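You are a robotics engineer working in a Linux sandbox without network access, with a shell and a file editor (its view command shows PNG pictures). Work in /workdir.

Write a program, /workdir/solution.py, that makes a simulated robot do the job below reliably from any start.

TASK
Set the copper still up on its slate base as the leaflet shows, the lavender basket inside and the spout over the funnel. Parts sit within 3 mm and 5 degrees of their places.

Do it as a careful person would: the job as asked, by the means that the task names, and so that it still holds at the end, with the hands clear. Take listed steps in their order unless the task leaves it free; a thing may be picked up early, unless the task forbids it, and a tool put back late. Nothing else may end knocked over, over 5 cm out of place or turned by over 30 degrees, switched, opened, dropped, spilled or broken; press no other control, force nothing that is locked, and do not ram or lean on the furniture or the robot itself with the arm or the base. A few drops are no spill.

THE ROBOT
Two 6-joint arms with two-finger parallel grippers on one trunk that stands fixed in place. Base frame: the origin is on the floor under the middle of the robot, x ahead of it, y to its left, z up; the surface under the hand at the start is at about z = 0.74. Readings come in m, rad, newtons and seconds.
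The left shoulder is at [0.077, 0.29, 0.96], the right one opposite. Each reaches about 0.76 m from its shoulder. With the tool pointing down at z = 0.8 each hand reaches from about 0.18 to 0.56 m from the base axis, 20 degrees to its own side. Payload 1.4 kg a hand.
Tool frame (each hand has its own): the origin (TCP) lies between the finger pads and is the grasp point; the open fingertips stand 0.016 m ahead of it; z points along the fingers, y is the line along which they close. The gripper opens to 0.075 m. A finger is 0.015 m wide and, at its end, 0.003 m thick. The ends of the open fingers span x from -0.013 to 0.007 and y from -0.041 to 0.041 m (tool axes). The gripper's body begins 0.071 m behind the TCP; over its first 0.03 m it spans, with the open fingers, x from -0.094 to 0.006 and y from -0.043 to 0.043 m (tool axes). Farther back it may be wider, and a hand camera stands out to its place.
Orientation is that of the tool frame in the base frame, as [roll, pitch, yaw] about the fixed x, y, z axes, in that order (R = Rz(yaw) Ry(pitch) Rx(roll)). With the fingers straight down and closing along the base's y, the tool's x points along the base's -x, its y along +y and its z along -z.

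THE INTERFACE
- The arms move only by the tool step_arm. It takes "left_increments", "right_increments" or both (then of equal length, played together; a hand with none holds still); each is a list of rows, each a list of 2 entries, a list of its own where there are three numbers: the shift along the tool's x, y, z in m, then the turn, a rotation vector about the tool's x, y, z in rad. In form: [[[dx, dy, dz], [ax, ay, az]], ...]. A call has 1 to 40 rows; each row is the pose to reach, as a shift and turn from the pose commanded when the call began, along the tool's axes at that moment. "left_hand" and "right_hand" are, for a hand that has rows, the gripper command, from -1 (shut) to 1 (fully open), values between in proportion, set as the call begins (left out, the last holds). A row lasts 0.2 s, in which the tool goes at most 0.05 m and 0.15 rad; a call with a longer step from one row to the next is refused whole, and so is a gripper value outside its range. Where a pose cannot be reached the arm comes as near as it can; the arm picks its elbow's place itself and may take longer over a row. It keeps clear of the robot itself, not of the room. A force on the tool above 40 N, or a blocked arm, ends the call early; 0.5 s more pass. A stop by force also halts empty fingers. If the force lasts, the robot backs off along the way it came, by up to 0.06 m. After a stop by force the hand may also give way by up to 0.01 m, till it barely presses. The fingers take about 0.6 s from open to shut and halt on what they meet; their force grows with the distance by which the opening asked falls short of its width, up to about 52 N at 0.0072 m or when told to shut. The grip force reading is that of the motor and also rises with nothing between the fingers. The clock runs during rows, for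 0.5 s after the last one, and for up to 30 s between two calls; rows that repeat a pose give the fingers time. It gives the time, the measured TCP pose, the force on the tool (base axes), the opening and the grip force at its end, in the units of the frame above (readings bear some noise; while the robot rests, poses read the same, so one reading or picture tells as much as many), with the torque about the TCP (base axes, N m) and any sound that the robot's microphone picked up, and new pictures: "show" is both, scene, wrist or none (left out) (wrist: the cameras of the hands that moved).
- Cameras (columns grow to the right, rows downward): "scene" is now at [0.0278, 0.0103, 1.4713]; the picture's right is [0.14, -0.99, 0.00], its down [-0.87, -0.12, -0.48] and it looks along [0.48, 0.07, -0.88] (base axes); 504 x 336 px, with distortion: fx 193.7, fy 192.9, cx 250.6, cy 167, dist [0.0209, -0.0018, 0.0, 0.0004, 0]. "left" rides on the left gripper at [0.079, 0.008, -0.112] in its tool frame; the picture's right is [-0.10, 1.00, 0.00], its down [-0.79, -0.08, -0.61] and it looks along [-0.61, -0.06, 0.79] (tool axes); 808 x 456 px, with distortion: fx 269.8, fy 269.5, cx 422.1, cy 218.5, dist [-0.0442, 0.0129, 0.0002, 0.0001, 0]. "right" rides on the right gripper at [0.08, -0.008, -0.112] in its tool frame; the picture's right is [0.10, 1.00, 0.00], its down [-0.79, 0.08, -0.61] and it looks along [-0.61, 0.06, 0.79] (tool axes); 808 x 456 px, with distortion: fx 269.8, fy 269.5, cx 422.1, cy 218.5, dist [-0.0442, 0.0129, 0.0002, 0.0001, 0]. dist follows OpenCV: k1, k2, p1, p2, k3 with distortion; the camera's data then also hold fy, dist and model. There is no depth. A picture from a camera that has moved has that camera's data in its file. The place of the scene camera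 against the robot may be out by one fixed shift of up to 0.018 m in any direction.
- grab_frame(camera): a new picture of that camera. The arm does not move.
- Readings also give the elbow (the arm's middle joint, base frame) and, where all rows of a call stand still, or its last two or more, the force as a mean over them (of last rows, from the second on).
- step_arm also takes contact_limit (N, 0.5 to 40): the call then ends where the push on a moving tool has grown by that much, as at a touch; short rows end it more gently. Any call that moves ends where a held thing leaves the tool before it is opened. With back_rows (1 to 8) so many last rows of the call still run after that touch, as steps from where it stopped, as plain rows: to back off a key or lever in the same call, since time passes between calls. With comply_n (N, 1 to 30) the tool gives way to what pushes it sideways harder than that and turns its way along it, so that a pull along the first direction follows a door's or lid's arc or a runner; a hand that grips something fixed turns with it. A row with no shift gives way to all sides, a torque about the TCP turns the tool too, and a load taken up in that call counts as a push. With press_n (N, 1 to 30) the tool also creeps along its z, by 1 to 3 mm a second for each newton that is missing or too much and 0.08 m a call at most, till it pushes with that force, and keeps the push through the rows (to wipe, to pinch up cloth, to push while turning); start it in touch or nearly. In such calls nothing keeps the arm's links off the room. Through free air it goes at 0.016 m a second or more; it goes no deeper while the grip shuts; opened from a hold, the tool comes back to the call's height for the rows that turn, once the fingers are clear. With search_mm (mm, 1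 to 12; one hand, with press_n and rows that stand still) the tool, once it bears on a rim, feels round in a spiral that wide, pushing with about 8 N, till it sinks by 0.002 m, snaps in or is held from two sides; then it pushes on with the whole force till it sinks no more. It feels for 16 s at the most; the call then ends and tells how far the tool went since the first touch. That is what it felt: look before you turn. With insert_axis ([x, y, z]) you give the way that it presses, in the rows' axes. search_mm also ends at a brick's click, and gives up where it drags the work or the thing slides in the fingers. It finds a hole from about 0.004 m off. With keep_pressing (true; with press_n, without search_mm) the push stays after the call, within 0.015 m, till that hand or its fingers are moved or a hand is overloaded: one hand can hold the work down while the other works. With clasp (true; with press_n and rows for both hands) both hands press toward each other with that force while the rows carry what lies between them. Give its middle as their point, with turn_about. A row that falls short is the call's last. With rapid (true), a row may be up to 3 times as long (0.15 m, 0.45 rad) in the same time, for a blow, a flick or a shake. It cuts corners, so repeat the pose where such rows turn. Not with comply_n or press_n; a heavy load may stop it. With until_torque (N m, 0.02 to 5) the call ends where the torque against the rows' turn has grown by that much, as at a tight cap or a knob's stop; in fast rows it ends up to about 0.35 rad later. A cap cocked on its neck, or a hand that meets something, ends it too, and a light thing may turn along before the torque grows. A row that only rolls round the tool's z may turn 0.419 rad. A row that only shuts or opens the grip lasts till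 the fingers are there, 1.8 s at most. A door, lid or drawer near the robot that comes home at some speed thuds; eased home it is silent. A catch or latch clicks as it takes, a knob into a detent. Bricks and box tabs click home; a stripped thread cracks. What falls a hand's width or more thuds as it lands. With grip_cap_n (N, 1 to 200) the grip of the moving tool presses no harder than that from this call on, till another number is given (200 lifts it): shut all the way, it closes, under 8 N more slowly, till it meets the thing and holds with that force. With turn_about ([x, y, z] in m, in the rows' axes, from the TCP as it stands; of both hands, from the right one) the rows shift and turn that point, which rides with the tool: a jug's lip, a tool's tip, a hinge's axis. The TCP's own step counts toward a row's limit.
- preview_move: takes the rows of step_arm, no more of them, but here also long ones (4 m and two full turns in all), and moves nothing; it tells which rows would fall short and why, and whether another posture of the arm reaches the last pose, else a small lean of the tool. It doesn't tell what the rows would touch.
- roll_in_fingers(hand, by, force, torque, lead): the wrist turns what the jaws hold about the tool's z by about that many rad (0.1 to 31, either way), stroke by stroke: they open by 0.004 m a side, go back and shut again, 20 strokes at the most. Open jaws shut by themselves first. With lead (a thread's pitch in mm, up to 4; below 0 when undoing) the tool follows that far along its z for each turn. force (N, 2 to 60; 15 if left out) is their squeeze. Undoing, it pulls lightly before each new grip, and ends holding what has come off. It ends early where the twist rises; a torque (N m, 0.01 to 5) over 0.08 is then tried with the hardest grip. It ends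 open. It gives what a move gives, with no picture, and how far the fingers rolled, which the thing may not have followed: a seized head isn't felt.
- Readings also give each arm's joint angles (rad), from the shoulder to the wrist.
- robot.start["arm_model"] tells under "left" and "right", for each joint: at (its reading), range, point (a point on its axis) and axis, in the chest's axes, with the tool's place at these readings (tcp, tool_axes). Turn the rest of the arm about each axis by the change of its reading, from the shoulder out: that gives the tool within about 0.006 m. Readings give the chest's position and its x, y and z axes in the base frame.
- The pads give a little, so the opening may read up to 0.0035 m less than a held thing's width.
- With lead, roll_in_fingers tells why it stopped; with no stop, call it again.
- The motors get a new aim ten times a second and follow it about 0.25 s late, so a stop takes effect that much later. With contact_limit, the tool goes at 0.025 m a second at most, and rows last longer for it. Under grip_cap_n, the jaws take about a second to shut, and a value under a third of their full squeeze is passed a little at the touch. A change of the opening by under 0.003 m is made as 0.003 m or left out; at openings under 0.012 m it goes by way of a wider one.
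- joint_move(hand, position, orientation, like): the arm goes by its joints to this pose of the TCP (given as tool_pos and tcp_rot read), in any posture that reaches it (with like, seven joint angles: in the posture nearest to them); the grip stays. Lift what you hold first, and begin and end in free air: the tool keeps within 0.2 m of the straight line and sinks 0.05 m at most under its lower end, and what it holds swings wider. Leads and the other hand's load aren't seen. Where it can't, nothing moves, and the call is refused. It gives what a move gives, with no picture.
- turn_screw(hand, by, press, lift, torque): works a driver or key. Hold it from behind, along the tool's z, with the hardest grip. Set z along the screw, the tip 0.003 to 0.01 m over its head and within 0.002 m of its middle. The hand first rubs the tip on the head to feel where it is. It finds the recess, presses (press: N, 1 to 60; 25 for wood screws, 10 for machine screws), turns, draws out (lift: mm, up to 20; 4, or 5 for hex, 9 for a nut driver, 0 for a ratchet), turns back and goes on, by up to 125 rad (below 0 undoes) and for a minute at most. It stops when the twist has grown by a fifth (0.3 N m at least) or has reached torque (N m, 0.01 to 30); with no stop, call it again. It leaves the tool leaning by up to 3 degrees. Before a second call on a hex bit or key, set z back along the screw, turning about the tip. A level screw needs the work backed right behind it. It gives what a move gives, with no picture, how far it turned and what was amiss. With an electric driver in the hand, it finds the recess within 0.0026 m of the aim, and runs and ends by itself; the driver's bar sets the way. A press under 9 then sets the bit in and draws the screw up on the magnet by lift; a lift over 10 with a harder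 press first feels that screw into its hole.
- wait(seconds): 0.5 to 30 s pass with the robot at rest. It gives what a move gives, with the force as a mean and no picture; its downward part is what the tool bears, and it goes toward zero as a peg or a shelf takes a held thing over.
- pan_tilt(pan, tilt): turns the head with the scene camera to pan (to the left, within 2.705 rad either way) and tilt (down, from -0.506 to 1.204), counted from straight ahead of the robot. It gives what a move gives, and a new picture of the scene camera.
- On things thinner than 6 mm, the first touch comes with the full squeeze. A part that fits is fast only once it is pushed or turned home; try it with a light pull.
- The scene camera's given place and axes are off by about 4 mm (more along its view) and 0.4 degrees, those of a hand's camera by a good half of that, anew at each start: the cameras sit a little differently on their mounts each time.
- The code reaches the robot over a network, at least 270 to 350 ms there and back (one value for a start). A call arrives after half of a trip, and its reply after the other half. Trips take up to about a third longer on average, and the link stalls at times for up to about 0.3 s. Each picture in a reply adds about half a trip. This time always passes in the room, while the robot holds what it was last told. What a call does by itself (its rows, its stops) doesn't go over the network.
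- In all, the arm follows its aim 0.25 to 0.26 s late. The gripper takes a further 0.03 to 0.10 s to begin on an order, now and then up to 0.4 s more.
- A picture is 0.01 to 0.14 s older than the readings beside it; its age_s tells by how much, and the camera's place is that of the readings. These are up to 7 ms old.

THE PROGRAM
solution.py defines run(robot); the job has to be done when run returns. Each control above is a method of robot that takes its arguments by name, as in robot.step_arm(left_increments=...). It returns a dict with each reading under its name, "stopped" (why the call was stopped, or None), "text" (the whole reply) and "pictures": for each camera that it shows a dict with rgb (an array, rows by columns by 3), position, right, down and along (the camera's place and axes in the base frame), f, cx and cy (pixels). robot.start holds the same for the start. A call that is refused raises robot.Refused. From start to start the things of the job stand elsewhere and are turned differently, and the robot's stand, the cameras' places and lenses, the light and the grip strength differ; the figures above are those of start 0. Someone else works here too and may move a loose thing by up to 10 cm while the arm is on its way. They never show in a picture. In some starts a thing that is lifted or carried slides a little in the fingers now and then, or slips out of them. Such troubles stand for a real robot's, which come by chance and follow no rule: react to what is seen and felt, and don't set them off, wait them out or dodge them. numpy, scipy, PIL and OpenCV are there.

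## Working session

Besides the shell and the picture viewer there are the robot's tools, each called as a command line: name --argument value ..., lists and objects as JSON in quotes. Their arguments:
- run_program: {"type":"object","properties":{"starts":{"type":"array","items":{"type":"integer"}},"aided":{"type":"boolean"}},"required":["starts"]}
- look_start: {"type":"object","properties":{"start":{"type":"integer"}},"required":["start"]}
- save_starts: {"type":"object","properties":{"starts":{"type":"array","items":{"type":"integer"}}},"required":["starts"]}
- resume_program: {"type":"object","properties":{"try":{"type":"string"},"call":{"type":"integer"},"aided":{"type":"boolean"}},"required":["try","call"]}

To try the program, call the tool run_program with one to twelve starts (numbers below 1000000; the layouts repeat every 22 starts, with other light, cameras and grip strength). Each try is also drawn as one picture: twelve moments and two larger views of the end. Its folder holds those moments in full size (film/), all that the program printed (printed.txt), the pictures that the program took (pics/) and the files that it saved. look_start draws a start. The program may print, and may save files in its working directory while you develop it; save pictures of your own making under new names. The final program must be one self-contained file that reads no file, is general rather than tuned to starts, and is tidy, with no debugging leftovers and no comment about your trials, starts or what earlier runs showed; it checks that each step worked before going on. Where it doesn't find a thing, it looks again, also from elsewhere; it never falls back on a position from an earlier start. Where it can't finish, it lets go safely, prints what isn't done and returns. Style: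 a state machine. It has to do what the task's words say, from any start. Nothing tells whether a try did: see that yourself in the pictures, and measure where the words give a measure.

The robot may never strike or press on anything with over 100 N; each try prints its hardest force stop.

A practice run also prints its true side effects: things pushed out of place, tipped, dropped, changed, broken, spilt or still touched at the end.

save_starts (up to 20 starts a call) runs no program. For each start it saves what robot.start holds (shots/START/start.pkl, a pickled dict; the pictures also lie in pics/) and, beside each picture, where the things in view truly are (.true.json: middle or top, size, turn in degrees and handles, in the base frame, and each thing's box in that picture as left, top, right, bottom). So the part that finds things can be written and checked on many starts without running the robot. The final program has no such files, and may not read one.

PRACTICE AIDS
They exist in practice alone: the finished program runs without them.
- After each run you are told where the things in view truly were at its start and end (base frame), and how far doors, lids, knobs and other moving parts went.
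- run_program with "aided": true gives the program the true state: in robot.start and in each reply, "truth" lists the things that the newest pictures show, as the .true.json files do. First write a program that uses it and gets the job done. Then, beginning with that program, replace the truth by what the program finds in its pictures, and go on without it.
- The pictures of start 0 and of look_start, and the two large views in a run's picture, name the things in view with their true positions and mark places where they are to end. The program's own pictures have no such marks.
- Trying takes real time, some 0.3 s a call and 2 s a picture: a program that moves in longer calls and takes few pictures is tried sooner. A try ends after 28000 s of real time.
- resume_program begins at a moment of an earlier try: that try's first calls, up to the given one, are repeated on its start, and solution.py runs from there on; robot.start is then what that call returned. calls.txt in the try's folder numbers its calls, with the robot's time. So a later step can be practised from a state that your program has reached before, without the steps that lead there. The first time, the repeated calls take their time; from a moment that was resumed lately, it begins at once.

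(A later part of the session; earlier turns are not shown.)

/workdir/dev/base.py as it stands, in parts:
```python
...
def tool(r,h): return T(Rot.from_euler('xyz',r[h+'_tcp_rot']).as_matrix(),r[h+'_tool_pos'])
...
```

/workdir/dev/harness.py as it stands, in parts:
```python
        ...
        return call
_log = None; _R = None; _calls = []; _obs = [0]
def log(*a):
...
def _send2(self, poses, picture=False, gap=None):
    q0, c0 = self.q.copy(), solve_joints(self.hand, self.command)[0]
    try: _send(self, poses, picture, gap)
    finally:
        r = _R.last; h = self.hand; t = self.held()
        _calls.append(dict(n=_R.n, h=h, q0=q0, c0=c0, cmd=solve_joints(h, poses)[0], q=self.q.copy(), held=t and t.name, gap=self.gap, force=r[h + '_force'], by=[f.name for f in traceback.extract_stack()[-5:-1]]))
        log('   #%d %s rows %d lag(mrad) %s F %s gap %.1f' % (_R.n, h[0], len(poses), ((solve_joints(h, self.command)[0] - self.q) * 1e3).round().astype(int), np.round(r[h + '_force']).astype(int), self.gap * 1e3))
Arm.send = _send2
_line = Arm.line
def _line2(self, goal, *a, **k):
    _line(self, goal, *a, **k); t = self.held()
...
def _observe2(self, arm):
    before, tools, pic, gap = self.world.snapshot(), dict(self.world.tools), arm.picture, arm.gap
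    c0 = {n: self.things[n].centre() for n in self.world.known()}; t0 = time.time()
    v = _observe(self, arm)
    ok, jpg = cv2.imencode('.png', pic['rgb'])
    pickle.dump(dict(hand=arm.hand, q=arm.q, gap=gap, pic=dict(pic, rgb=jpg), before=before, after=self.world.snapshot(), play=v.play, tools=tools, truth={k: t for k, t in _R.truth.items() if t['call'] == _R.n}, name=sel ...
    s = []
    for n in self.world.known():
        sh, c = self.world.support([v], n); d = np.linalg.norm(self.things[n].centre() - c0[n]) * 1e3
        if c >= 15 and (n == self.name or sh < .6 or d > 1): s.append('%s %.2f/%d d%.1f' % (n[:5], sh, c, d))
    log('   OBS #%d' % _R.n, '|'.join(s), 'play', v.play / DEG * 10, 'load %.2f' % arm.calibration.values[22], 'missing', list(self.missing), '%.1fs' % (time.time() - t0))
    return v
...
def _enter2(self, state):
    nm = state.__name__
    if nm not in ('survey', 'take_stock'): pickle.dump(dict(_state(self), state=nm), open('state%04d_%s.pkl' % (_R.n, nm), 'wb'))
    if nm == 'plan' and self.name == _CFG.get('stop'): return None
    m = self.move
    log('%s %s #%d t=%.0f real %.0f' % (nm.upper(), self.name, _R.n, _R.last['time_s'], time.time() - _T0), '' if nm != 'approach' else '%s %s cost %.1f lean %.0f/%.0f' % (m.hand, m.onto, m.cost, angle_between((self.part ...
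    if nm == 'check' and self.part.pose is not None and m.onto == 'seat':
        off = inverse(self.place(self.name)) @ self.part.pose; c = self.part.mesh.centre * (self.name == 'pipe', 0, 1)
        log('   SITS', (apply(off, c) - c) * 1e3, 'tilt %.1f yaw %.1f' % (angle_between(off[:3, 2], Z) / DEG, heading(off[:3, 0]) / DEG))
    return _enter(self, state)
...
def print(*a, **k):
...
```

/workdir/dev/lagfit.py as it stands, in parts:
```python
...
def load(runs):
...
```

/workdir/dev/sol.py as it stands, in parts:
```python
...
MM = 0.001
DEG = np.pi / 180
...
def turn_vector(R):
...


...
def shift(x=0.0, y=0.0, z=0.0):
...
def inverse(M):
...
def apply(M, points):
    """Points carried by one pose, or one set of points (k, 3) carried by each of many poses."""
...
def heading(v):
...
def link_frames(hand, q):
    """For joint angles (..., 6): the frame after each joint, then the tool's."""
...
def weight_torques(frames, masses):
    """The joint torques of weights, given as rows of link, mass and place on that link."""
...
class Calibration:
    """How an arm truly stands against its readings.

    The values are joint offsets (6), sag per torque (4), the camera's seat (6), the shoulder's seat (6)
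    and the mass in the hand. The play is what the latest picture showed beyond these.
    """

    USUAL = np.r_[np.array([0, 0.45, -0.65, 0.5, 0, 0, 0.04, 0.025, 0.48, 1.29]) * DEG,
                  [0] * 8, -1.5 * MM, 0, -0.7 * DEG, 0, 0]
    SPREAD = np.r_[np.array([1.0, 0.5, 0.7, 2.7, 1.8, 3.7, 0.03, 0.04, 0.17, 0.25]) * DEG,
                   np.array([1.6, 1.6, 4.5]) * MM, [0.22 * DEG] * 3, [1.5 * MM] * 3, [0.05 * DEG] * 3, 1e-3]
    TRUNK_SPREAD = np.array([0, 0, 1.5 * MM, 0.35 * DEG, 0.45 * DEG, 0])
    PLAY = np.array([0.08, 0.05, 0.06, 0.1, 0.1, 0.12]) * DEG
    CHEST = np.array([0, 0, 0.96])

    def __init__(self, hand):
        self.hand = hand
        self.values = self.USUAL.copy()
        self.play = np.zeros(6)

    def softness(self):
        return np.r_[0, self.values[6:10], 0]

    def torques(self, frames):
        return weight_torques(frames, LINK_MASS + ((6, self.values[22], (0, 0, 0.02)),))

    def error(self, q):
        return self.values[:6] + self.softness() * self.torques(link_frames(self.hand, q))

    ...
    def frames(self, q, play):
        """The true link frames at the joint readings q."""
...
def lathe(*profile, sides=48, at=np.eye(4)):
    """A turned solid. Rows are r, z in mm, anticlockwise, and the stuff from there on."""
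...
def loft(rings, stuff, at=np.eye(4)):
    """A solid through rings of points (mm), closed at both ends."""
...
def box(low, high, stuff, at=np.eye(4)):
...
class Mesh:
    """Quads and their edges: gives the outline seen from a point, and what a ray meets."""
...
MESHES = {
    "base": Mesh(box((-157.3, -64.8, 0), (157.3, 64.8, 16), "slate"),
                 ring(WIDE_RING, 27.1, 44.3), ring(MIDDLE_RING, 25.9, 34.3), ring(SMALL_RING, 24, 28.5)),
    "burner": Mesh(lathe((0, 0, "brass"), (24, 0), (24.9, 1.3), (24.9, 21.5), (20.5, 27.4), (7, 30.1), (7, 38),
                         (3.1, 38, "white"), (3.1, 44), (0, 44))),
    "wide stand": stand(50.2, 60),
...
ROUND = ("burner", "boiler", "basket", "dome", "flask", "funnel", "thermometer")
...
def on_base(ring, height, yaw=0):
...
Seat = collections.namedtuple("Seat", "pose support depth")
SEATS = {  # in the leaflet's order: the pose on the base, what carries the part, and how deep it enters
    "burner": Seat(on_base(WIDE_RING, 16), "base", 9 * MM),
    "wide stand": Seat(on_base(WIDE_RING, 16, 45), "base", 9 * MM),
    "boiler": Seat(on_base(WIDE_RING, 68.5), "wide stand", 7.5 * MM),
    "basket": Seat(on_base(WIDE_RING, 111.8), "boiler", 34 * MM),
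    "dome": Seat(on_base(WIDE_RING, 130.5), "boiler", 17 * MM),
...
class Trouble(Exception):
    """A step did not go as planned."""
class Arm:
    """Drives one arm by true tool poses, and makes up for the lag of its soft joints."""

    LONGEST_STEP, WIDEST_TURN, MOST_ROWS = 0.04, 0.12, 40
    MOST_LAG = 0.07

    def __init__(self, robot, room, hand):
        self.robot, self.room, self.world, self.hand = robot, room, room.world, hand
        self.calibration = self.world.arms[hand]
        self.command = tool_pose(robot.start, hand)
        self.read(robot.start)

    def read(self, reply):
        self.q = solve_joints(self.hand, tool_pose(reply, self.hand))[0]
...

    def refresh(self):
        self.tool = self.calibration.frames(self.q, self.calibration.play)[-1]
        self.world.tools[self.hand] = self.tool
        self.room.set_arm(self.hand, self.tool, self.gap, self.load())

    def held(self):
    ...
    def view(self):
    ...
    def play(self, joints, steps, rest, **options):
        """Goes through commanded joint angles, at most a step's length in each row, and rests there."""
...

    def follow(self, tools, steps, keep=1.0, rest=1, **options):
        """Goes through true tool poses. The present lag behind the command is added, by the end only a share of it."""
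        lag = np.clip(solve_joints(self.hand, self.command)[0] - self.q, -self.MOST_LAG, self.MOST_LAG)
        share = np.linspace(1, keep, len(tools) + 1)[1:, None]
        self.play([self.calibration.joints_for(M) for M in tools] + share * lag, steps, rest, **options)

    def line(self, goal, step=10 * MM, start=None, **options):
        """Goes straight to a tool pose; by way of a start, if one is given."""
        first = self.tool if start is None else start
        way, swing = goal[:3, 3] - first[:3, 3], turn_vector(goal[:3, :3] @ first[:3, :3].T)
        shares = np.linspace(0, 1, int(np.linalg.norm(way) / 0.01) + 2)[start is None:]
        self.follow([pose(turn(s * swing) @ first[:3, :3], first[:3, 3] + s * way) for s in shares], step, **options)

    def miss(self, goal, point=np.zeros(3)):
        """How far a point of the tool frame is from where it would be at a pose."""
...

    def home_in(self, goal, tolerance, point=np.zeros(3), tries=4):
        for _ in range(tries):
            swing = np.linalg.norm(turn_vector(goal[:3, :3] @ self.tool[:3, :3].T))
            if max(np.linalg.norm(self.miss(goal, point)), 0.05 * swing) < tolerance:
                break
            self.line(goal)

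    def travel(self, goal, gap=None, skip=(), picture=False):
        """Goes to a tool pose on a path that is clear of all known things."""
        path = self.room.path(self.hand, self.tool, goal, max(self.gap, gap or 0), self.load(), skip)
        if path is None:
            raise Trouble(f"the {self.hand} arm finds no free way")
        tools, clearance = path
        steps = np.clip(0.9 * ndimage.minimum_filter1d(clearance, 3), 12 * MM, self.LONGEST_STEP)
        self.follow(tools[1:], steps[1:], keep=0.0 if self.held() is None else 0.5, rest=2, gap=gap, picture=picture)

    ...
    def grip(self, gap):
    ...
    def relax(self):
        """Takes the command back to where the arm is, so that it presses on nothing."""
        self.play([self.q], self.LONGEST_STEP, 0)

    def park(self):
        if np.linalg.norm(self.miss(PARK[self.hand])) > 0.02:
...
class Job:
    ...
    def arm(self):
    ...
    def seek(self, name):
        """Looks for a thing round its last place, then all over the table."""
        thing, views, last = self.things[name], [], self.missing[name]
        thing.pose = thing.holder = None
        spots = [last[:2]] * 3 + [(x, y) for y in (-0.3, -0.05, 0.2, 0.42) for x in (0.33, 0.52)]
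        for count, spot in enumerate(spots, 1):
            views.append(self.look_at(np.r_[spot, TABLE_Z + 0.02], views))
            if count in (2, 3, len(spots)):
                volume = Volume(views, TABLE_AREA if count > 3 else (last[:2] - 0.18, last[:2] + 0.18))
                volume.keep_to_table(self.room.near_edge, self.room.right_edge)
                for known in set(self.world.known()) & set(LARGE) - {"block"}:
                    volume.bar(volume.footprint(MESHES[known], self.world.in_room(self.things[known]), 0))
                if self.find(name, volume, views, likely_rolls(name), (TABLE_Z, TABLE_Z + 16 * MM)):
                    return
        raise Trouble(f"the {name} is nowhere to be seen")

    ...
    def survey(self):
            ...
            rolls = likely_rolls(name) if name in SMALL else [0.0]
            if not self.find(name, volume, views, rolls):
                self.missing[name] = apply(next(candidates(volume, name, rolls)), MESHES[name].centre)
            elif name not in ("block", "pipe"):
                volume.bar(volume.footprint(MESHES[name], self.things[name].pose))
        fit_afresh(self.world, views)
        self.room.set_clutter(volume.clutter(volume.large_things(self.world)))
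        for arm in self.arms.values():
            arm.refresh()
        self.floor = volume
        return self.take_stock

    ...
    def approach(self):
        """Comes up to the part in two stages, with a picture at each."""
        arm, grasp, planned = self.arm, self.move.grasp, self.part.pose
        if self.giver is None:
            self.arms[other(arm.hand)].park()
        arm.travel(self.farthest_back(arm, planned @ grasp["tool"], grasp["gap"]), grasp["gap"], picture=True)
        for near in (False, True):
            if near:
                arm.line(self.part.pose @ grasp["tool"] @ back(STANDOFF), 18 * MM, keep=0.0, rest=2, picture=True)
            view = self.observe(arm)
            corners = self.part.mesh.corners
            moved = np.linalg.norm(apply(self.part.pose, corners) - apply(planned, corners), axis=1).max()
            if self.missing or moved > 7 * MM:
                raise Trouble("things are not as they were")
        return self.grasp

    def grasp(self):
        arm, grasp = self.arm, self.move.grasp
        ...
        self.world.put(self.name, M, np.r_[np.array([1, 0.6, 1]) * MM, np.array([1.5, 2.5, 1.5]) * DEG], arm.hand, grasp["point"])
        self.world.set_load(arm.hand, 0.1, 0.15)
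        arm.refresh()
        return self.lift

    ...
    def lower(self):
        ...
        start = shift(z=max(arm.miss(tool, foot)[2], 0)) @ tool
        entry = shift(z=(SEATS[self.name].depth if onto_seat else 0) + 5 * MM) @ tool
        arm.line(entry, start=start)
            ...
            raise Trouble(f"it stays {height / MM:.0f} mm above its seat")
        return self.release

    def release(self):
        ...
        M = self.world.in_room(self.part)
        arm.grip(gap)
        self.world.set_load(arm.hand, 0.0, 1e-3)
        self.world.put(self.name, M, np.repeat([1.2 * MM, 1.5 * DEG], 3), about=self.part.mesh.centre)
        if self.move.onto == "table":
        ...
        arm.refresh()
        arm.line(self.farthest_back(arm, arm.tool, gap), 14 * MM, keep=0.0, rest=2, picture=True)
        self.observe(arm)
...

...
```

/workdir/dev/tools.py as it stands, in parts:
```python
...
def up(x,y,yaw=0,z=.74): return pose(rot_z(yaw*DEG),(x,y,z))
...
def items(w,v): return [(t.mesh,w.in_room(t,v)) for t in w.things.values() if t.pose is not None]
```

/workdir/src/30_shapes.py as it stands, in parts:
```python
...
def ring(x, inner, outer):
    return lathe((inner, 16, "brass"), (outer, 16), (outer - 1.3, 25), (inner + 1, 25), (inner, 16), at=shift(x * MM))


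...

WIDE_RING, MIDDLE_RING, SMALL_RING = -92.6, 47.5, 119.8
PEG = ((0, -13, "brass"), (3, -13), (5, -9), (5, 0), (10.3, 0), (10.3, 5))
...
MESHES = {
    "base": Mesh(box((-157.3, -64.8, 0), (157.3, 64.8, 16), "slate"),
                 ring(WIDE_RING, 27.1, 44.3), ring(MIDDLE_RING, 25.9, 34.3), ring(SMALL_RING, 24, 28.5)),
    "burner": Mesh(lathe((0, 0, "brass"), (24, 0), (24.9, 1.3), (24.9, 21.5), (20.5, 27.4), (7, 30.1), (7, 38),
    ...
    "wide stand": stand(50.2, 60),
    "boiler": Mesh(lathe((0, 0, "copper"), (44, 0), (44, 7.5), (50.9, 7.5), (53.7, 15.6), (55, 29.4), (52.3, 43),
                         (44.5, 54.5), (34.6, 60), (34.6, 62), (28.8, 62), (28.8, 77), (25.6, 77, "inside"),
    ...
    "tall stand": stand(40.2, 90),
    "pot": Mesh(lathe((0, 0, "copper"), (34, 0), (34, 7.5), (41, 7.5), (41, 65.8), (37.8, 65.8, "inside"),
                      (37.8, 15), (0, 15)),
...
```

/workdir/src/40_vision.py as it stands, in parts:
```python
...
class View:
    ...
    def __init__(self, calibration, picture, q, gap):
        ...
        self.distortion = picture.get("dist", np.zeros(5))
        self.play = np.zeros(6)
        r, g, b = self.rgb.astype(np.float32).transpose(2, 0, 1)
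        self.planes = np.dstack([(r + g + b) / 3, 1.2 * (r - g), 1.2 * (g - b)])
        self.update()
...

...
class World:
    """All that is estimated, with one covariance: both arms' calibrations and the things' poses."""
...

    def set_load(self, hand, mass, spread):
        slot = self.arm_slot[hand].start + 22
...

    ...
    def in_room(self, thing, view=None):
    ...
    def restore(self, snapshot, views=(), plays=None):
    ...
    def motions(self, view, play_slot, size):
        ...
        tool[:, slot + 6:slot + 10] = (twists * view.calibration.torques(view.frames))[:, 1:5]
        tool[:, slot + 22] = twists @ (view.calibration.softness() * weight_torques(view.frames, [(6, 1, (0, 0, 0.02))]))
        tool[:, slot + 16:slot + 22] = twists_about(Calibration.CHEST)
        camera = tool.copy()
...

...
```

```bash
cd /workdir && python - <<'E'
def sub(p,*pairs):
    s=open(p).read()
    for a,b in zip(pairs[::2],pairs[1::2]):
        assert s.count(a)==1,(p,a,s.count(a)); s=s.replace(a,b)
    open(p,'w').write(s)
open('dev/ed.py','w').write('''def sub(p,*pairs):
    p=p if '/' in p else __import__('glob').glob('/workdir/src/'+p+'*')[0]
    s=open(p).read()
    for a,b in zip(pairs[::2],pairs[1::2]):
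        assert s.count(a)==1,(p,a,s.count(a)); s=s.replace(a,b)
    open(p,'w').write(s)
def between(p,a,b,new):
    """replaces from the start of a up to (not including) b"""
    p=p if '/' in p else __import__('glob').glob('/workdir/src/'+p+'*')[0]
    s=open(p).read(); assert s.count(a)==1,(a,s.count(a)); i=s.index(a); j=s.index(b,i+1) if b else len(s)
    open(p,'w').write(s[:i]+new+s[j:])
''')
E
cat > tmp/e.py <<'E'
from ed import *
sub('10','''    The values are joint offsets (6), sag per torque (4), the camera's seat (6), the shoulder's seat (6)
    and the mass in the hand. The play is what the latest picture showed beyond these.''','''    The values are joint offsets (6), sag per torque (4), the camera's seat (6) and the shoulder's seat (6).
    The play is what the latest picture showed beyond these.''',
'-0.7 * DEG, 0, 0]','-0.7 * DEG, 0]','[0.05 * DEG] * 3, 1e-3]','[0.05 * DEG] * 3]',
'''        self.play = np.zeros(6)
''','''        self.play = np.zeros(6)
        self.payload = ()
''','''    def softness(self):
        return np.r_[0, self.values[6:10], 0]

''','','LINK_MASS + ((6, self.values[22], (0, 0, 0.02)),))','LINK_MASS + self.payload)',
'self.softness() * self.torques','np.r_[0, self.values[6:10], 0] * self.torques')
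between('40','    def set_load','    def age','')
sub('40','''        tool[:, slot + 22] = twists @ (view.calibration.softness() * weight_torques(view.frames, [(6, 1, (0, 0, 0.02))]))
''','')
sub('30','''    return lathe((inner, 16, "brass"), (outer, 16), (outer - 1.3, 25), (inner + 1, 25), (inner, 16), at=shift(x * MM))''',
'''    return lathe((inner, 18, "brass"), (outer, 18), (outer - 1.3, 26), (inner + 1.1, 26), (inner, 18), at=shift(x * MM))


def slab(length, width):
    corners = np.array([(-1, -1), (1, -1), (1, 1), (-1, 1)])
    return loft([[(*xy, z) for xy in corners * (length / 2 - bevel, width / 2 - bevel)]
                 for bevel, z in ((2, 0), (0, 2), (0, 16.6), (1.4, 18))], "slate")''',
'-92.6, 47.5, 119.8','-92.8, 47.5, 119.8',
'''Mesh(box((-157.3, -64.8, 0), (157.3, 64.8, 16), "slate"),
                 ring(WIDE_RING, 27.1, 44.3), ring(MIDDLE_RING, 25.9, 34.3), ring(SMALL_RING, 24, 28.5)),''',
'''Mesh(slab(315.4, 130.1),
                 ring(WIDE_RING, 26.9, 44.4), ring(MIDDLE_RING, 25.6, 34.4), ring(SMALL_RING, 23.8, 28.6)),''',
'(44, 7.5), (50.9, 7.5)','(44, 8), (50.9, 8)','(34, 7.5), (41, 7.5)','(34, 8), (41, 8)')
s=open('/workdir/src/30_shapes.py').read()
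s+='''MASS = {"burner": 0.09, "wide stand": 0.23, "boiler": 0.33, "basket": 0.04, "dome": 0.15, "flask": 0.05, "funnel": 0.02,
        "tall stand": 0.22, "pot": 0.25, "pipe": 0.08, "thermometer": 0.01}
'''
open('/workdir/src/30_shapes.py','w').write(s)
between('65','    "burner": Seat(',None,'''    "burner": Seat(on_base(WIDE_RING, 18), "base", 8 * MM),
    "wide stand": Seat(on_base(WIDE_RING, 18, 45), "base", 8 * MM),
    "boiler": Seat(on_base(WIDE_RING, 70), "wide stand", 8 * MM),
    "basket": Seat(on_base(WIDE_RING, 113.3), "boiler", 34 * MM),
    "dome": Seat(on_base(WIDE_RING, 132), "boiler", 16 * MM),
    "flask": Seat(on_base(SMALL_RING, 18), "base", 8 * MM),
    "funnel": Seat(on_base(SMALL_RING, 58), "flask", 15 * MM),
    "tall stand": Seat(on_base(MIDDLE_RING, 18, 45), "base", 8 * MM),
    "pot": Seat(on_base(MIDDLE_RING, 100), "tall stand", 8 * MM),
    "pipe": Seat(on_base(WIDE_RING, 215), "dome", 13 * MM),
    "thermometer": Seat(on_base(WIDE_RING, 241), "pipe", 14 * MM)}
''')
sub('70','''    MOST_LAG = 0.07
''','''    FRICTION = np.array([1.2, 4.9, 3.2, 2.4, 1.3, 0.6]) * 1e-3  # rad by which each joint trails its motion
    GIVE = np.array([12.5, 12.5, 12.5, 55, 50, 50]) * 1e-3  # rad per N m
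    REVERSAL, MOST_BIAS = 0.005, 0.02
''','''        self.read(robot.start)
''','''        self.drag, self.bias = np.zeros((2, 6))
        self.read(robot.start)
''','''    def refresh(self):
''','''    def refresh(self):
        thing = self.held()
        self.calibration.payload = () if thing is None else ((6, MASS[thing.name], apply(thing.pose, thing.mesh.mass_centre)),)
''')
between('70','    def follow','    def line','''    def follow(self, tools, steps, rest=1, free=True, **options):
        """Goes through true tool poses. The commands lead by the expected lag; a free move improves its estimate."""
        last, commands = self.q, []
        for q in map(self.calibration.joints_for, tools):
            self.drag += (np.sign(q - last) - self.drag) * (1 - np.exp(-np.abs(q - last) / self.REVERSAL))
            self.bias *= np.exp(-np.abs(q - last).max() / 0.3)
            sag = self.GIVE * weight_torques(link_frames(self.hand, q), self.calibration.payload)
            commands.append(q + self.FRICTION * self.drag - sag + self.bias)
            last = q
        self.play(commands, steps, rest, **options)
        if free:
            self.bias = np.clip(self.bias + 0.6 * (last - self.q), -self.MOST_BIAS, self.MOST_BIAS)

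''')
sub('70',"keep=0.0 if self.held() is None else 0.5, ","",'''        self.play([self.q], self.LONGEST_STEP, 0)
''','''        self.play([self.q], self.LONGEST_STEP, 0)
        self.drag, self.bias = np.zeros((2, 6))
''')
between('70','    def home_in','    def travel','''    def home_in(self, goal, tolerance, point, tries):
        """Corrects till a point of the tool frame is near enough to its place; its height counts half."""
        for _ in range(tries):
            swing = np.linalg.norm(turn_vector(goal[:3, :3] @ self.tool[:3, :3].T))
            if max(np.linalg.norm(self.miss(goal, point) * (1, 1, 0.5)), 0.05 * swing) < tolerance:
                break
            self.line(goal)

''')
sub('80',"18 * MM, keep=0.0, rest=2","18 * MM, rest=2","14 * MM, keep=0.0, rest=2","14 * MM, rest=2",
'''        self.world.set_load(arm.hand, 0.1, 0.15)
''','','''        arm.grip(gap)
        self.world.set_load(arm.hand, 0.0, 1e-3)
''','''        arm.grip(gap)
''','''            self.world.set_load(arm.hand, 0.0, 1e-3)
''','''            arm.refresh()
''','TABLE_Z + 16 * MM','TABLE_Z + 18 * MM')
between('80','''        entry = shift(z=(SEATS''','        return self.release','''        entry = shift(z=(SEATS[self.name].depth if onto_seat else 0) + 4 * MM) @ tool
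        arm.line(shift(z=3 * MM) @ entry, start=start)
        arm.line(entry)
        arm.home_in(entry, (0.9 if onto_seat else 2) * MM, foot, 4)
        for push in (2 * MM, 5 * MM):
            arm.line(shift(z=-push) @ tool, 6 * MM, free=False)
            height = arm.miss(tool, foot)[2]
            if height < 1 * MM:
                break
        if onto_seat and height > 3.5 * MM:
            raise Trouble(f"it stays {height / MM:.0f} mm above its seat")
''')
sub('/workdir/dev/harness.py',"'load %.2f' % arm.calibration.values[22], ","","held=t and t.name,","held=t and t.name, com=apply(t.pose, t.mesh.mass_centre) if t else (0, 0, 0), free=getattr(self, 'free', None), state=_S[0],",
"_log = None;","_S = ['']; _log = None;","    nm = state.__name__\n","    nm = _S[0] = state.__name__\n",
"_line = Arm.line\n","""_follow = Arm.follow
def _follow2(self, *a, **k):
    self.free = k.get('free', True)
    try: _follow(self, *a, **k)
    finally: self.free = None
Arm.follow = _follow2
_line = Arm.line
""")
E
./py tmp/e.py && grep -n "16\b" src/50_find.py; ./mk
```

```text
5:    "iron": ((-1.4, 0, 0.1), (0.42, 0.12, 0.17)), "slate": ((-0.52, -0.1, 0.16), (0.28, 0.055, 0.075)),
134:        beside = (points[:, :2] + 16 * MM * np.column_stack([np.cos(bearing), np.sin(bearing)]))[usable]
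175:    yield from [M for _, M in sorted(found, key=lambda entry: -entry[0])][:16]
{}
```

run_program --starts '[9]' --aided true

```text
start 9: the program ran to its end; ended at 769 s after 332 calls; force stops 0; side effects: none; picture: runs/011_start9/film.png
truly, at the start (base frame, m): slate still base middle [0.455, -0.002, 0.753], turned -90.0 degrees; spirit burner middle [0.382, 0.234, 0.762], turned -60.0 degrees; wide iron stand middle [0.369, 0.373, 0.77], turned -176.0 degrees; copper boiler middle [0.535, 0.406, 0.778], turned -71.0 degrees; lavender basket middle [0.571, 0.022, 0.769], turned -11.0 degrees; onion dome middle [0.555, 0.226, 0.781], turned 103.0 degrees; small glass flask middle [0.436, -0.342, 0.768], turned 88.0 degrees; enamel funnel middle [0.61, -0.295, 0.757], turned -85.0 degrees; tall iron stand middle [0.322, -0.331, 0.785], turned -84.0 degrees; cooling pot middle [0.704, -0.256, 0.785], turned 83.0 degrees; swan neck pipe middle [0.535, -0.222, 0.786], turned 180.0 degrees; thermometer middle [0.304, -0.137, 0.749], turned -112.0 degrees; drilled oak block middle [0.468, -0.222, 0.762], turned -180.0 degrees; address label middle [0.36, 0.51, 0.815], turned -90.0 degrees; label feeder middle [0.386, 0.51, 0.777], turned -90.0 degrees
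truly, at the end (base frame, m): slate still base middle [0.455, -0.002, 0.753], turned -90.0 degrees; spirit burner middle [0.456, 0.09, 0.78], turned -73.0 degrees; wide iron stand middle [0.455, 0.089, 0.788], turned 172.0 degrees; copper boiler middle [0.456, 0.089, 0.848], turned -118.0 degrees; onion dome middle [0.457, 0.09, 0.913], turned 97.0 degrees; small glass flask middle [0.455, -0.121, 0.786], turned 115.0 degrees; enamel funnel middle [0.455, -0.121, 0.817], turned -62.0 degrees; tall iron stand middle [0.456, -0.05, 0.803], turned 8.0 degrees; cooling pot middle [0.458, -0.066, 0.885], turned -84.0 degrees; swan neck pipe middle [0.457, 0.02, 0.956], turned -91.0 degrees; thermometer middle [0.458, 0.091, 1.012], turned 124.0 degrees; address label middle [0.36, 0.51, 0.815], turned -90.0 degrees; label feeder middle [0.386, 0.51, 0.777], turned -90.0 degrees; drilled oak block middle [0.467, -0.222, 0.762], turned 180.0 degrees; brown carton back bottom flap middle [0.334, 0.735, 0.751], turned to 0.0 degrees (shut 90.0, open 0.0); brown carton back wall middle [0.423, 0.735, 0.751], turned to 178.0 degrees (shut 90.0, open 0.0)
truly, parts that move: brown carton right bottom flap turns from 90 (shut) to 0 (open) degrees: -0 at the start, -0 to -0 on the way, -0 at the end; brown carton right top flap turns from 90 (shut) to 0 (open) degrees: -0 at the start, -0 to -0 on the way, -0 at the end; brown carton right wall turns from 90 (shut) to 0 (open) degrees: 2 at the start, 2 to 2 on the way, 2 at the end; brown carton back bottom flap turns from 90 (shut) to 0 (open) degrees: 0 at the start, 0 to 0 on the way, 0 at the end; brown carton back top flap turns from 90 (shut) to 0 (open) degrees: 0 at the start, 0 to 0 on the way, 0 at the end; brown carton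 back wall turns from 90 (shut) to 0 (open) degrees: 178 at the start, 178 to 178 on the way, 178 at the end
#82 dome: things are not as they were
#100 dome: it does not sit in its place
#131 flask: it does not sit in its place
#145 flask: it stays 8 mm above its seat
#157 flask: it does not sit in its place
#185 funnel: it does not sit in its place
#201 funnel: it does not sit in its place
#217 funnel: it does not sit in its place
#285 pipe: it stays 4 mm above its seat
#298 pipe: it does not sit in its place
#332 Not in place: funnel, tall stand
```

View /workdir/runs/011_start9/film.png

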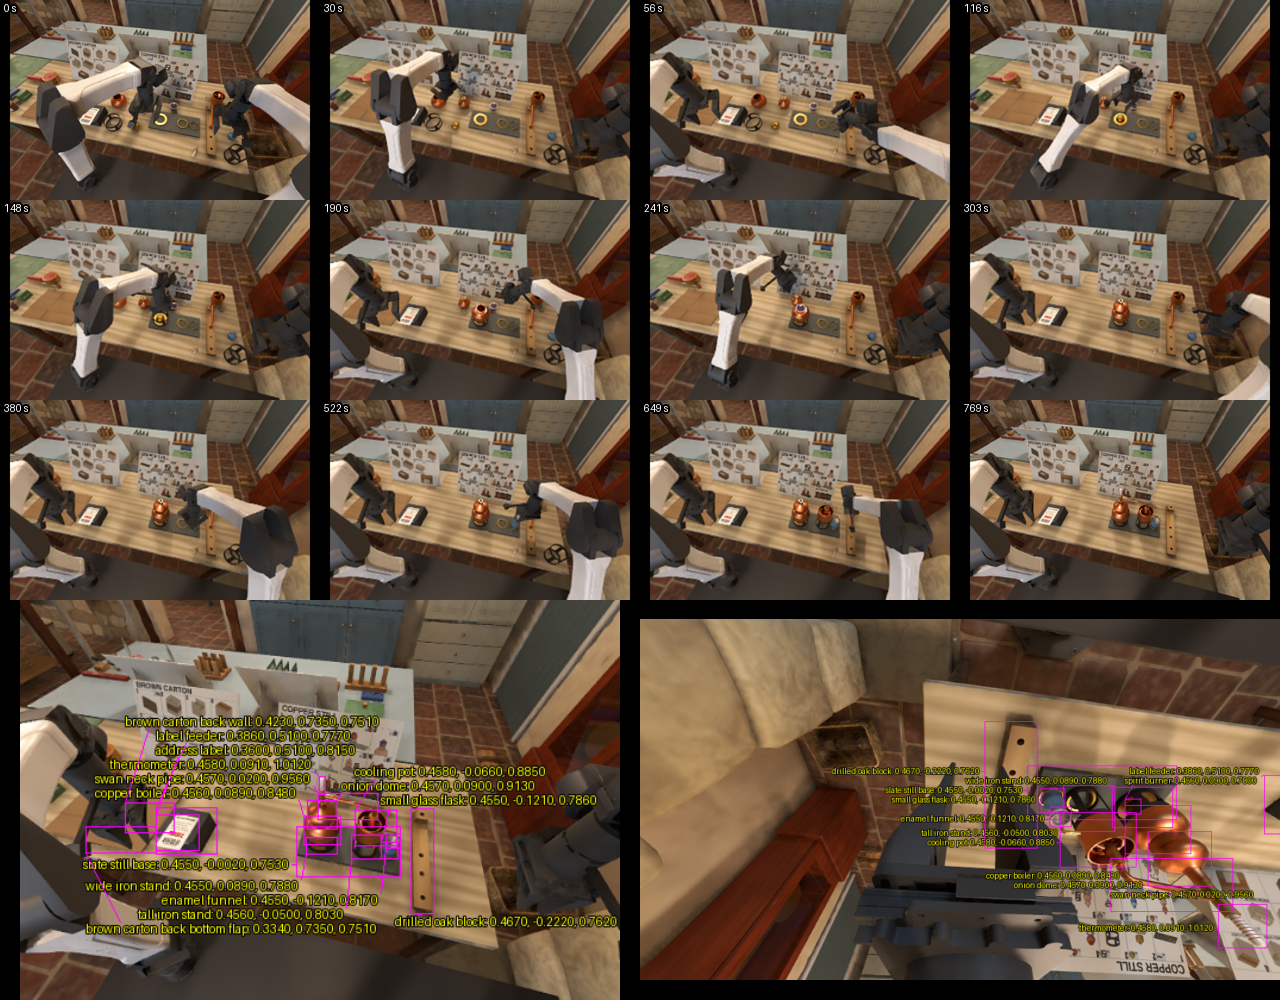

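```bash
cd /workdir && grep -v "rows\|miss \[" runs/011_start9/log.txt | grep -v "^PLAN\|^GRASP\|^LIFT\|^CARRY\|^LOWER\|^RELEASE\|^CHECK" | sed 's/ play.*missing//; s/ \[\] / /' | cut -c1-150
```

```text
SURVEY burner #0 t=0 real 0 
TAKE_STOCK burner #20 t=68 real 74 
APPROACH burner #20 t=68 real 78 left seat cost 1.6 lean 0/0
   OBS #21 burne 0.92/76 d0.1 0.4s
   OBS #22 burne 0.94/106 d0.1 0.4s
   OBS #27 burne 0.99/100 d0.5 0.3s
   OBS #36 burne 0.90/78 d0.9 0.6s
   SITS [0.2 0.5 1.7] tilt 0.5 yaw 74.9
APPROACH wide stand #36 t=116 real 123 left seat cost 0.8 lean 10/10
   OBS #37 wide  0.95/408 d0.1 0.3s
   OBS #38 wide  0.93/517 d0.2 0.3s
   OBS #44 wide  0.83/556 d4.3 0.4s
   OBS #51 wide  0.82/385 d0.7 0.4s
   SITS [ 0.6 -0.6 -0. ] tilt 0.0 yaw 90.8
APPROACH boiler #51 t=148 real 158 left seat cost 1.7 lean 10/10
   OBS #52 boile 0.91/194 d0.1|baske 0.58/19 d0.0 0.2s
   OBS #53 boile 0.93/230 d0.1 0.3s
   OBS #57 boile 0.97/204 d0.4 0.4s
   OBS #66 boile 0.87/186 d0.4 0.4s
   SITS [1.1 0.4 0.9] tilt 0.3 yaw 45.0
APPROACH basket #66 t=181 real 197 right seat cost 3.9 lean 40/40
   OBS #68 baske 0.87/98 d0.5 0.3s
   OBS #69 baske 0.85/136 d0.2 0.3s
   OBS #73 baske 0.88/132 d1.6 0.3s
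   OBS #79 baske 0.91/68 d0.7 0.4s
   SITS [0.6 1.8 0.7] tilt 0.4 yaw 104.9
APPROACH dome #79 t=213 real 233 left seat cost 1.4 lean 20/20
   OBS #81 dome 0.96/123 d0.3 0.4s
   OBS #82 dome 0.10/167 d0.0 ['dome'] 0.6s
!! dome: things are not as they were
RECOVER dome #82 t=224 real 242 
   OBS #85  ['dome'] 0.2s
   OBS #86  ['dome'] 0.3s
APPROACH dome #86 t=237 real 253 left seat cost 2.1 lean 31/30
   OBS #87 dome 0.86/127 d0.7 0.5s
   OBS #88 dome 0.77/173 d0.1 0.4s
   OBS #94 dome 0.78/174 d3.5 0.4s
   OBS #100 dome 0.91/127 d1.1 0.4s
   SITS [1.6 1.9 0.5] tilt 0.2 yaw -135.0
!! dome: it does not sit in its place
RECOVER dome #100 t=268 real 294 
APPROACH dome #102 t=270 real 297 left seat cost 1.0 lean 20/20
   OBS #103 dome 0.92/125 d0.3 0.5s
   OBS #104 dome 0.92/166 d0.4 0.4s
   OBS #108 dome 0.99/163 d0.6 0.4s
   OBS #115 dome 0.94/124 d0.6 0.4s
   SITS [0.3 0.6 1. ] tilt 0.7 yaw -134.9
APPROACH flask #115 t=295 real 327 right seat cost 1.1 lean 0/0
   OBS #117 flask 0.89/81 d0.3 0.2s
   OBS #118 flask 0.90/106 d0.2 0.2s
   OBS #124 flask 0.95/101 d1.5 0.4s
   OBS #131 flask 0.46/79 d1.4 0.5s
   SITS [2.1 1.  1.9] tilt 1.5 yaw 119.9
!! flask: it does not sit in its place
RECOVER flask #131 t=330 real 366 
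APPROACH flask #133 t=333 real 368 right seat cost 1.2 lean 8/10
   OBS #134 flask 0.64/84 d0.4 0.6s
   OBS #135 flask 0.60/109 d0.2 0.5s
   OBS #141 flask 0.46/97 d0.6 0.6s
!! flask: it stays 8 mm above its seat
RECOVER flask #145 t=362 real 401 
   OBS #148 flask 0.49/94 d0.2 0.6s
   OBS #157 flask 0.69/71 d1.9 0.6s
   SITS [1.4 2.9 3.4] tilt 0.8 yaw 120.0
!! flask: it does not sit in its place
RECOVER flask #157 t=380 real 429 
APPROACH flask #159 t=383 real 432 right seat cost 1.1 lean 1/0
   OBS #160 flask 0.50/80 d0.2 0.4s
   OBS #161 flask 0.97/99 d4.0 0.8s
   OBS #165 flask 0.94/98 d0.4 0.5s
   OBS #172 flask 0.99/83 d1.3 0.5s
   SITS [-1.   0.3  2.2] tilt 0.4 yaw 120.1
APPROACH funnel #172 t=415 real 469 right seat cost 1.3 lean 20/20
   OBS #173 funne 1.00/73 d0.0 0.4s
   OBS #174 funne 0.82/95 d0.2 0.4s
   OBS #178 funne 0.74/84 d0.2 0.5s
   OBS #185 funne 0.54/72 d0.7 0.6s
   SITS [0.2 2.4 2.5] tilt 1.3 yaw 104.9
!! funnel: it does not sit in its place
RECOVER funnel #185 t=446 real 511 
APPROACH funnel #187 t=449 real 514 right seat cost 0.6 lean 1/0
   OBS #188 funne 0.89/74 d0.8 0.4s
   OBS #189 funne 0.66/100 d0.1 0.5s
   OBS #194 funne 1.00/81 d1.0 0.4s
   OBS #201 funne 0.48/77 d2.4 0.5s
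   SITS [2.8 1.3 1. ] tilt 1.3 yaw 104.8
!! funnel: it does not sit in its place
RECOVER funnel #201 t=478 real 553 
APPROACH funnel #203 t=481 real 556 right seat cost 0.6 lean 1/0
   OBS #204 funne 1.00/78 d4.8 0.5s
   OBS #205 funne 0.99/101 d0.3 0.6s
   OBS #209 funne 1.00/83 d0.4 0.6s
   OBS #217 funne 0.99/75 d0.7 0.4s
   SITS [-0.2  0.7  3.2] tilt 0.3 yaw 104.9
!! funnel: it does not sit in its place
RECOVER funnel #217 t=508 real 596 
APPROACH funnel #219 t=511 real 599 right seat cost 0.6 lean 0/0
   OBS #220 funne 1.00/73 d0.2 0.5s
   OBS #221 funne 1.00/100 d0.4 0.6s
   OBS #225 funne 0.99/81 d0.8 0.5s
   OBS #232 funne 0.96/76 d0.8 0.5s
   SITS [-0.3  0.8  2. ] tilt 0.5 yaw 104.8
APPROACH tall stand #232 t=536 real 633 right seat cost 1.0 lean 0/0
   OBS #233 tall  0.95/338 d0.6 0.4s
   OBS #234 tall  0.95/437 d0.3 0.5s
   OBS #238 funne 0.93/116 d1.3|tall  0.53/473 d3.5 0.6s
   OBS #249 tall  0.79/335 d1.5 0.6s
   SITS [0.1 0.2 0.4] tilt 0.3 yaw -178.1
APPROACH pot #249 t=573 real 678 right table cost 13.1 lean 50/50
   OBS #250 pot 0.89/194 d0.3 0.6s
   OBS #251 pot 0.89/254 d0.2 0.4s
   OBS #256 pot 0.85/264 d0.3 0.3s
   OBS #262 pot 0.88/194 d0.7 0.3s
APPROACH pot #262 t=606 real 708 right seat cost 1.6 lean 21/20
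   OBS #263 pot 0.88/209 d0.3 0.4s
   OBS #264 pot 0.84/262 d0.2 0.6s
   OBS #268 pot 0.88/273 d0.1 0.8s
   OBS #275 pot 0.89/210 d2.0 0.7s
   SITS [-1.2  0.3  1.2] tilt 0.2 yaw 0.6
APPROACH pipe #275 t=638 real 749 right seat cost 1.8 lean 40/40
   OBS #276 pipe 0.96/139 d0.0 0.4s
   OBS #277 pot 0.47/53 d0.2|pipe 0.95/180 d0.0 0.5s
   OBS #281 pipe 0.97/113 d1.6 0.3s
!! pipe: it stays 4 mm above its seat
RECOVER pipe #285 t=664 real 780 
   OBS #288 pipe 0.94/117 d0.4 0.5s
   OBS #298 pipe 0.90/137 d0.6 0.6s
   SITS [2.1 0.3 2.9] tilt 1.2 yaw -0.7
!! pipe: it does not sit in its place
RECOVER pipe #298 t=684 real 816 
APPROACH pipe #300 t=687 real 820 left seat cost 0.3 lean 68/68
   OBS #302 pipe 0.99/160 d2.0 0.4s
   OBS #303 pipe 1.00/209 d0.1 0.5s
   OBS #308 pipe 0.89/161 d0.6 0.4s
   OBS #316 pipe 0.98/167 d0.7 0.4s
   SITS [0.2 0.7 1.2] tilt 0.4 yaw -0.5
APPROACH thermometer #316 t=724 real 866 right seat cost 4.3 lean 6/90
   OBS #318 therm 0.87/62 d0.1 0.3s
   OBS #319 therm 0.94/85 d0.1 0.2s
   OBS #325 therm 0.90/60 d1.3 0.2s
   OBS #331 therm 1.00/43 d1.4 0.2s
   SITS [-0.6  1.6  1.3] tilt 0.2 yaw -135.0
FINISH the still #331 t=764 real 913 
!! Not in place: funnel, tall stand
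END real 915
```

```bash
cd /workdir && cat >> dev/tools.py <<'E'
def rel_truth(T,B=None):
    """true poses (about mesh.centre) in the base's frame: name -> (centre, yaw, tilt)"""
    b=B or T['base']; M=up(*b['centre'][:2],b['yaw'])
    return {k:(apply(inverse(M),np.array(t['centre']))*1e3,(t['yaw']-b['yaw']+180)%360-180,t['tilt']) for k,t in T.items()}
def history(run,names,lo=0,hi=9999,flip=None):
    run=glob.glob(f'/workdir/runs/{run}*')[0]; B=None
    for f in sorted(glob.glob(run+'/obs*.pkl')):
        n=int(f[-8:-4]); o=pickle.load(open(f,'rb')); B=o['truth'].get('base',B)
        if not lo<=n<=hi or B is None: continue
        T=rel_truth(o['truth'],B); w=World(); w.restore(o['after']); P=o['after'][2]; h=o['hand']
        w.tools=dict(o['tools']); t=P[o['name']] if o['name'] in P else (None,None)
        w.arms[h].payload=((6,MASS[o['name']],apply(t[0],MESHES[o['name']].mass_centre)),) if t[1]==h else ()
        w.tools[h]=w.arms[h].frames(o['q'],o['play'])[-1]; s=''
        for k in names or [o['name']]:
            if k in T and P[k][0] is not None:
                M=inverse(P['base'][0])@w.in_room(w.things[k]); c=apply(M,MESHES[k].centre)*1e3
                yaw=heading(M[:3,0])/DEG-(45 if 'stand' in k else 0); per=90 if 'stand' in k else 360
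                s+=' | %s%s true %s yaw %.0f tilt %d err %s'%(k[:5],'*' if P[k][1] else '',T[k][0].round(1),T[k][1],T[k][2],(c-T[k][0]).round(1))+('' if k in ROUND else ' %.1f'%((yaw-T[k][1]+per/2)%per-per/2))
        if s: print(n,h[0],s)
E
cat > tmp/t1.py <<'E'
from tools import *
np.set_printoptions(precision=1,suppress=True,linewidth=250)
history('011',['wide stand'],30,70); history('011',['tall stand','pot'],230,340)
E
./py tmp/t1.py
```

```text
36 l  | wide  true [-376.  -86.   30.] yaw -86 tilt 0 err [-0.6 -0.3  0.3] 0.3
37 l  | wide  true [-376.  -86.   30.] yaw -86 tilt 0 err [-0.6 -0.1  0.2] 0.3
38 l  | wide  true [-376.  -86.   30.] yaw -86 tilt 0 err [-0.5  0.2  0.4] 0.3
44 l  | wide * true [-89.   2.  70.] yaw -100 tilt 2 err [ 0.9 -0.3  0.7] 8.2
51 l  | wide  true [-92.   0.  48.] yaw -98 tilt 0 err [ 0. -0. -0.] 8.8
52 l  | wide  true [-92.   0.  48.] yaw -98 tilt 0 err [ 0. -0.  0.] 8.8
53 l  | wide  true [-92.   0.  48.] yaw -98 tilt 0 err [ 0. -0.  0.] 8.8
57 l  | wide  true [-92.   0.  48.] yaw -98 tilt 0 err [ 0.1  0.  -0. ] 8.9
66 l  | wide  true [-92.   0.  48.] yaw -98 tilt 0 err [ 0.1  0.  -0. ] 9.0
68 r  | wide  true [-92.   0.  48.] yaw -98 tilt 0 err [ 0.1 -0.2  0.6] 8.9
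69 r  | wide  true [-92.   0.  48.] yaw -98 tilt 0 err [ 0.3 -0.3  0.7] 8.9
232 r  | tall  true [ 329. -133.   45.] yaw 6 tilt 0 err [ 1.2 -0.2  0.3] -0.1 | pot true [254. 249.  45.] yaw 173 tilt 0 err [-0.6  0.2  1. ] -1.6
233 r  | tall  true [ 329. -133.   45.] yaw 6 tilt 0 err [ 0.8 -0.   0.5] -0.1 | pot true [254. 249.  45.] yaw 173 tilt 0 err [-0.5  0.1  0.9] -1.6
234 r  | tall  true [ 329. -133.   45.] yaw 6 tilt 0 err [ 0.5 -0.1  0.7] -0.1 | pot true [254. 249.  45.] yaw 173 tilt 0 err [-0.5 -0.   0.9] -1.6
238 r  | tall * true [42. -2. 90.] yaw 98 tilt 3 err [ 1.6  2.6 -0.3] -7.1 | pot true [254. 249.  45.] yaw 173 tilt 0 err [-0.2 -0.1  1. ] -1.7
249 r  | tall  true [48.  1. 63.] yaw 98 tilt 0 err [-0.6 -0.8  0.4] -6.1 | pot true [254. 249.  45.] yaw 173 tilt 0 err [-0.2 -0.2  1. ] -1.7
250 r  | tall  true [48.  1. 63.] yaw 98 tilt 0 err [-0.6 -0.7  0.5] -4.0 | pot true [254. 249.  45.] yaw 173 tilt 0 err [-0.3  0.2  1.1] -1.6
251 r  | tall  true [48.  1. 63.] yaw 98 tilt 0 err [-0.5 -0.7  0.5] -4.0 | pot true [254. 249.  45.] yaw 173 tilt 0 err [-0.3  0.   1.2] -1.7
256 r  | tall  true [48.  1. 63.] yaw 98 tilt 0 err [-0.5 -0.7  0.6] -4.0 | pot* true [336. -87.  65.] yaw 80 tilt 0 err [0.1 0.3 1.4] -1.6
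262 r  | tall  true [48.  1. 63.] yaw 98 tilt 0 err [-0.5 -0.8  0.3] -4.0 | pot true [334. -85.  45.] yaw 81 tilt 0 err [ 2.1 -0.6  0.8] -7.2
263 r  | tall  true [48.  1. 63.] yaw 98 tilt 0 err [-0.4 -0.8  0.3] -4.0 | pot true [334. -85.  45.] yaw 81 tilt 0 err [ 2.1 -0.4  0.3] -5.2
264 r  | tall  true [48.  1. 63.] yaw 98 tilt 0 err [-0.4 -0.8  0.3] -4.0 | pot true [334. -85.  45.] yaw 81 tilt 0 err [ 2.2 -0.3  0.4] -5.5
268 r  | tall  true [48.  1. 63.] yaw 98 tilt 0 err [-0.5 -0.3  0.6] -3.9 | pot* true [ 65.   2. 165.] yaw 5 tilt 0 err [-0.6 -2.1  1.4] -5.4
275 r  | tall  true [48.  1. 63.] yaw 98 tilt 0 err [-0.6 -0.2  0.6] -3.8 | pot true [ 63.   3. 145.] yaw 6 tilt 0 err [ 0.5 -2.6  1.2] -5.4
276 r  | tall  true [48.  1. 63.] yaw 98 tilt 0 err [-0.7 -0.3  0.6] -3.8 | pot true [ 63.   3. 145.] yaw 6 tilt 0 err [ 0.7 -2.4  0.8] -5.4
277 r  | tall  true [48.  1. 63.] yaw 98 tilt 0 err [-0.5 -0.2  0.7] -3.8 | pot true [ 63.   3. 145.] yaw 6 tilt 0 err [ 0.8 -2.4  0.8] -5.5
281 r  | tall  true [48.  1. 63.] yaw 98 tilt 0 err [-0.5 -0.4  0.8] -3.8 | pot true [ 63.   3. 145.] yaw 6 tilt 0 err [ 0.8 -2.6  1.1] -5.4
288 r  | tall  true [48.  1. 63.] yaw 98 tilt 0 err [-0.5 -0.3  0.8] -3.8 | pot true [ 63.   3. 145.] yaw 6 tilt 0 err [ 0.8 -2.5  1. ] -5.4
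298 r  | tall  true [48.  1. 63.] yaw 98 tilt 0 err [-0.5 -0.1  0.9] -3.8 | pot true [ 63.   3. 145.] yaw 6 tilt 0 err [ 0.8 -2.2  1.2] -5.4
302 l  | tall  true [48.  1. 63.] yaw 98 tilt 0 err [-0.5 -0.4  0.8] -3.8 | pot true [ 63.   3. 145.] yaw 6 tilt 0 err [ 0.6 -2.5  1.1] -5.4
303 l  | tall  true [48.  1. 63.] yaw 98 tilt 0 err [-0.6 -0.5  0.9] -3.8 | pot true [ 63.   3. 145.] yaw 6 tilt 0 err [ 0.3 -2.7  1.1] -5.4
308 l  | tall  true [48.  1. 63.] yaw 98 tilt 0 err [-0.5 -0.4  0.8] -3.8 | pot true [ 63.   3. 145.] yaw 6 tilt 0 err [ 0.1 -2.7  1.1] -5.4
316 l  | tall  true [48.  1. 63.] yaw 98 tilt 0 err [-0.6 -0.4  0.8] -3.8 | pot true [ 64.   3. 145.] yaw 6 tilt 0 err [-0.6 -2.8  1. ] -5.5
318 r  | tall  true [48.  1. 63.] yaw 98 tilt 0 err [-0.5 -0.4  0.7] -3.8 | pot true [ 64.   3. 145.] yaw 6 tilt 0 err [-0.5 -2.8  1. ] -5.4
319 r  | tall  true [48.  1. 63.] yaw 98 tilt 0 err [-0.5 -0.4  0.7] -3.8 | pot true [ 64.   3. 145.] yaw 6 tilt 0 err [-0.5 -2.8  1. ] -5.4
325 r  | tall  true [48.  1. 63.] yaw 98 tilt 0 err [-0.5 -0.4  0.7] -3.8 | pot true [ 64.   3. 145.] yaw 6 tilt 0 err [-0.5 -2.8  1. ] -5.4
331 r  | tall  true [48.  1. 63.] yaw 98 tilt 0 err [-0.5 -0.4  0.7] -3.8 | pot true [ 64.   3. 145.] yaw 6 tilt 0 err [-0.5 -2.8  1. ] -5.4
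```

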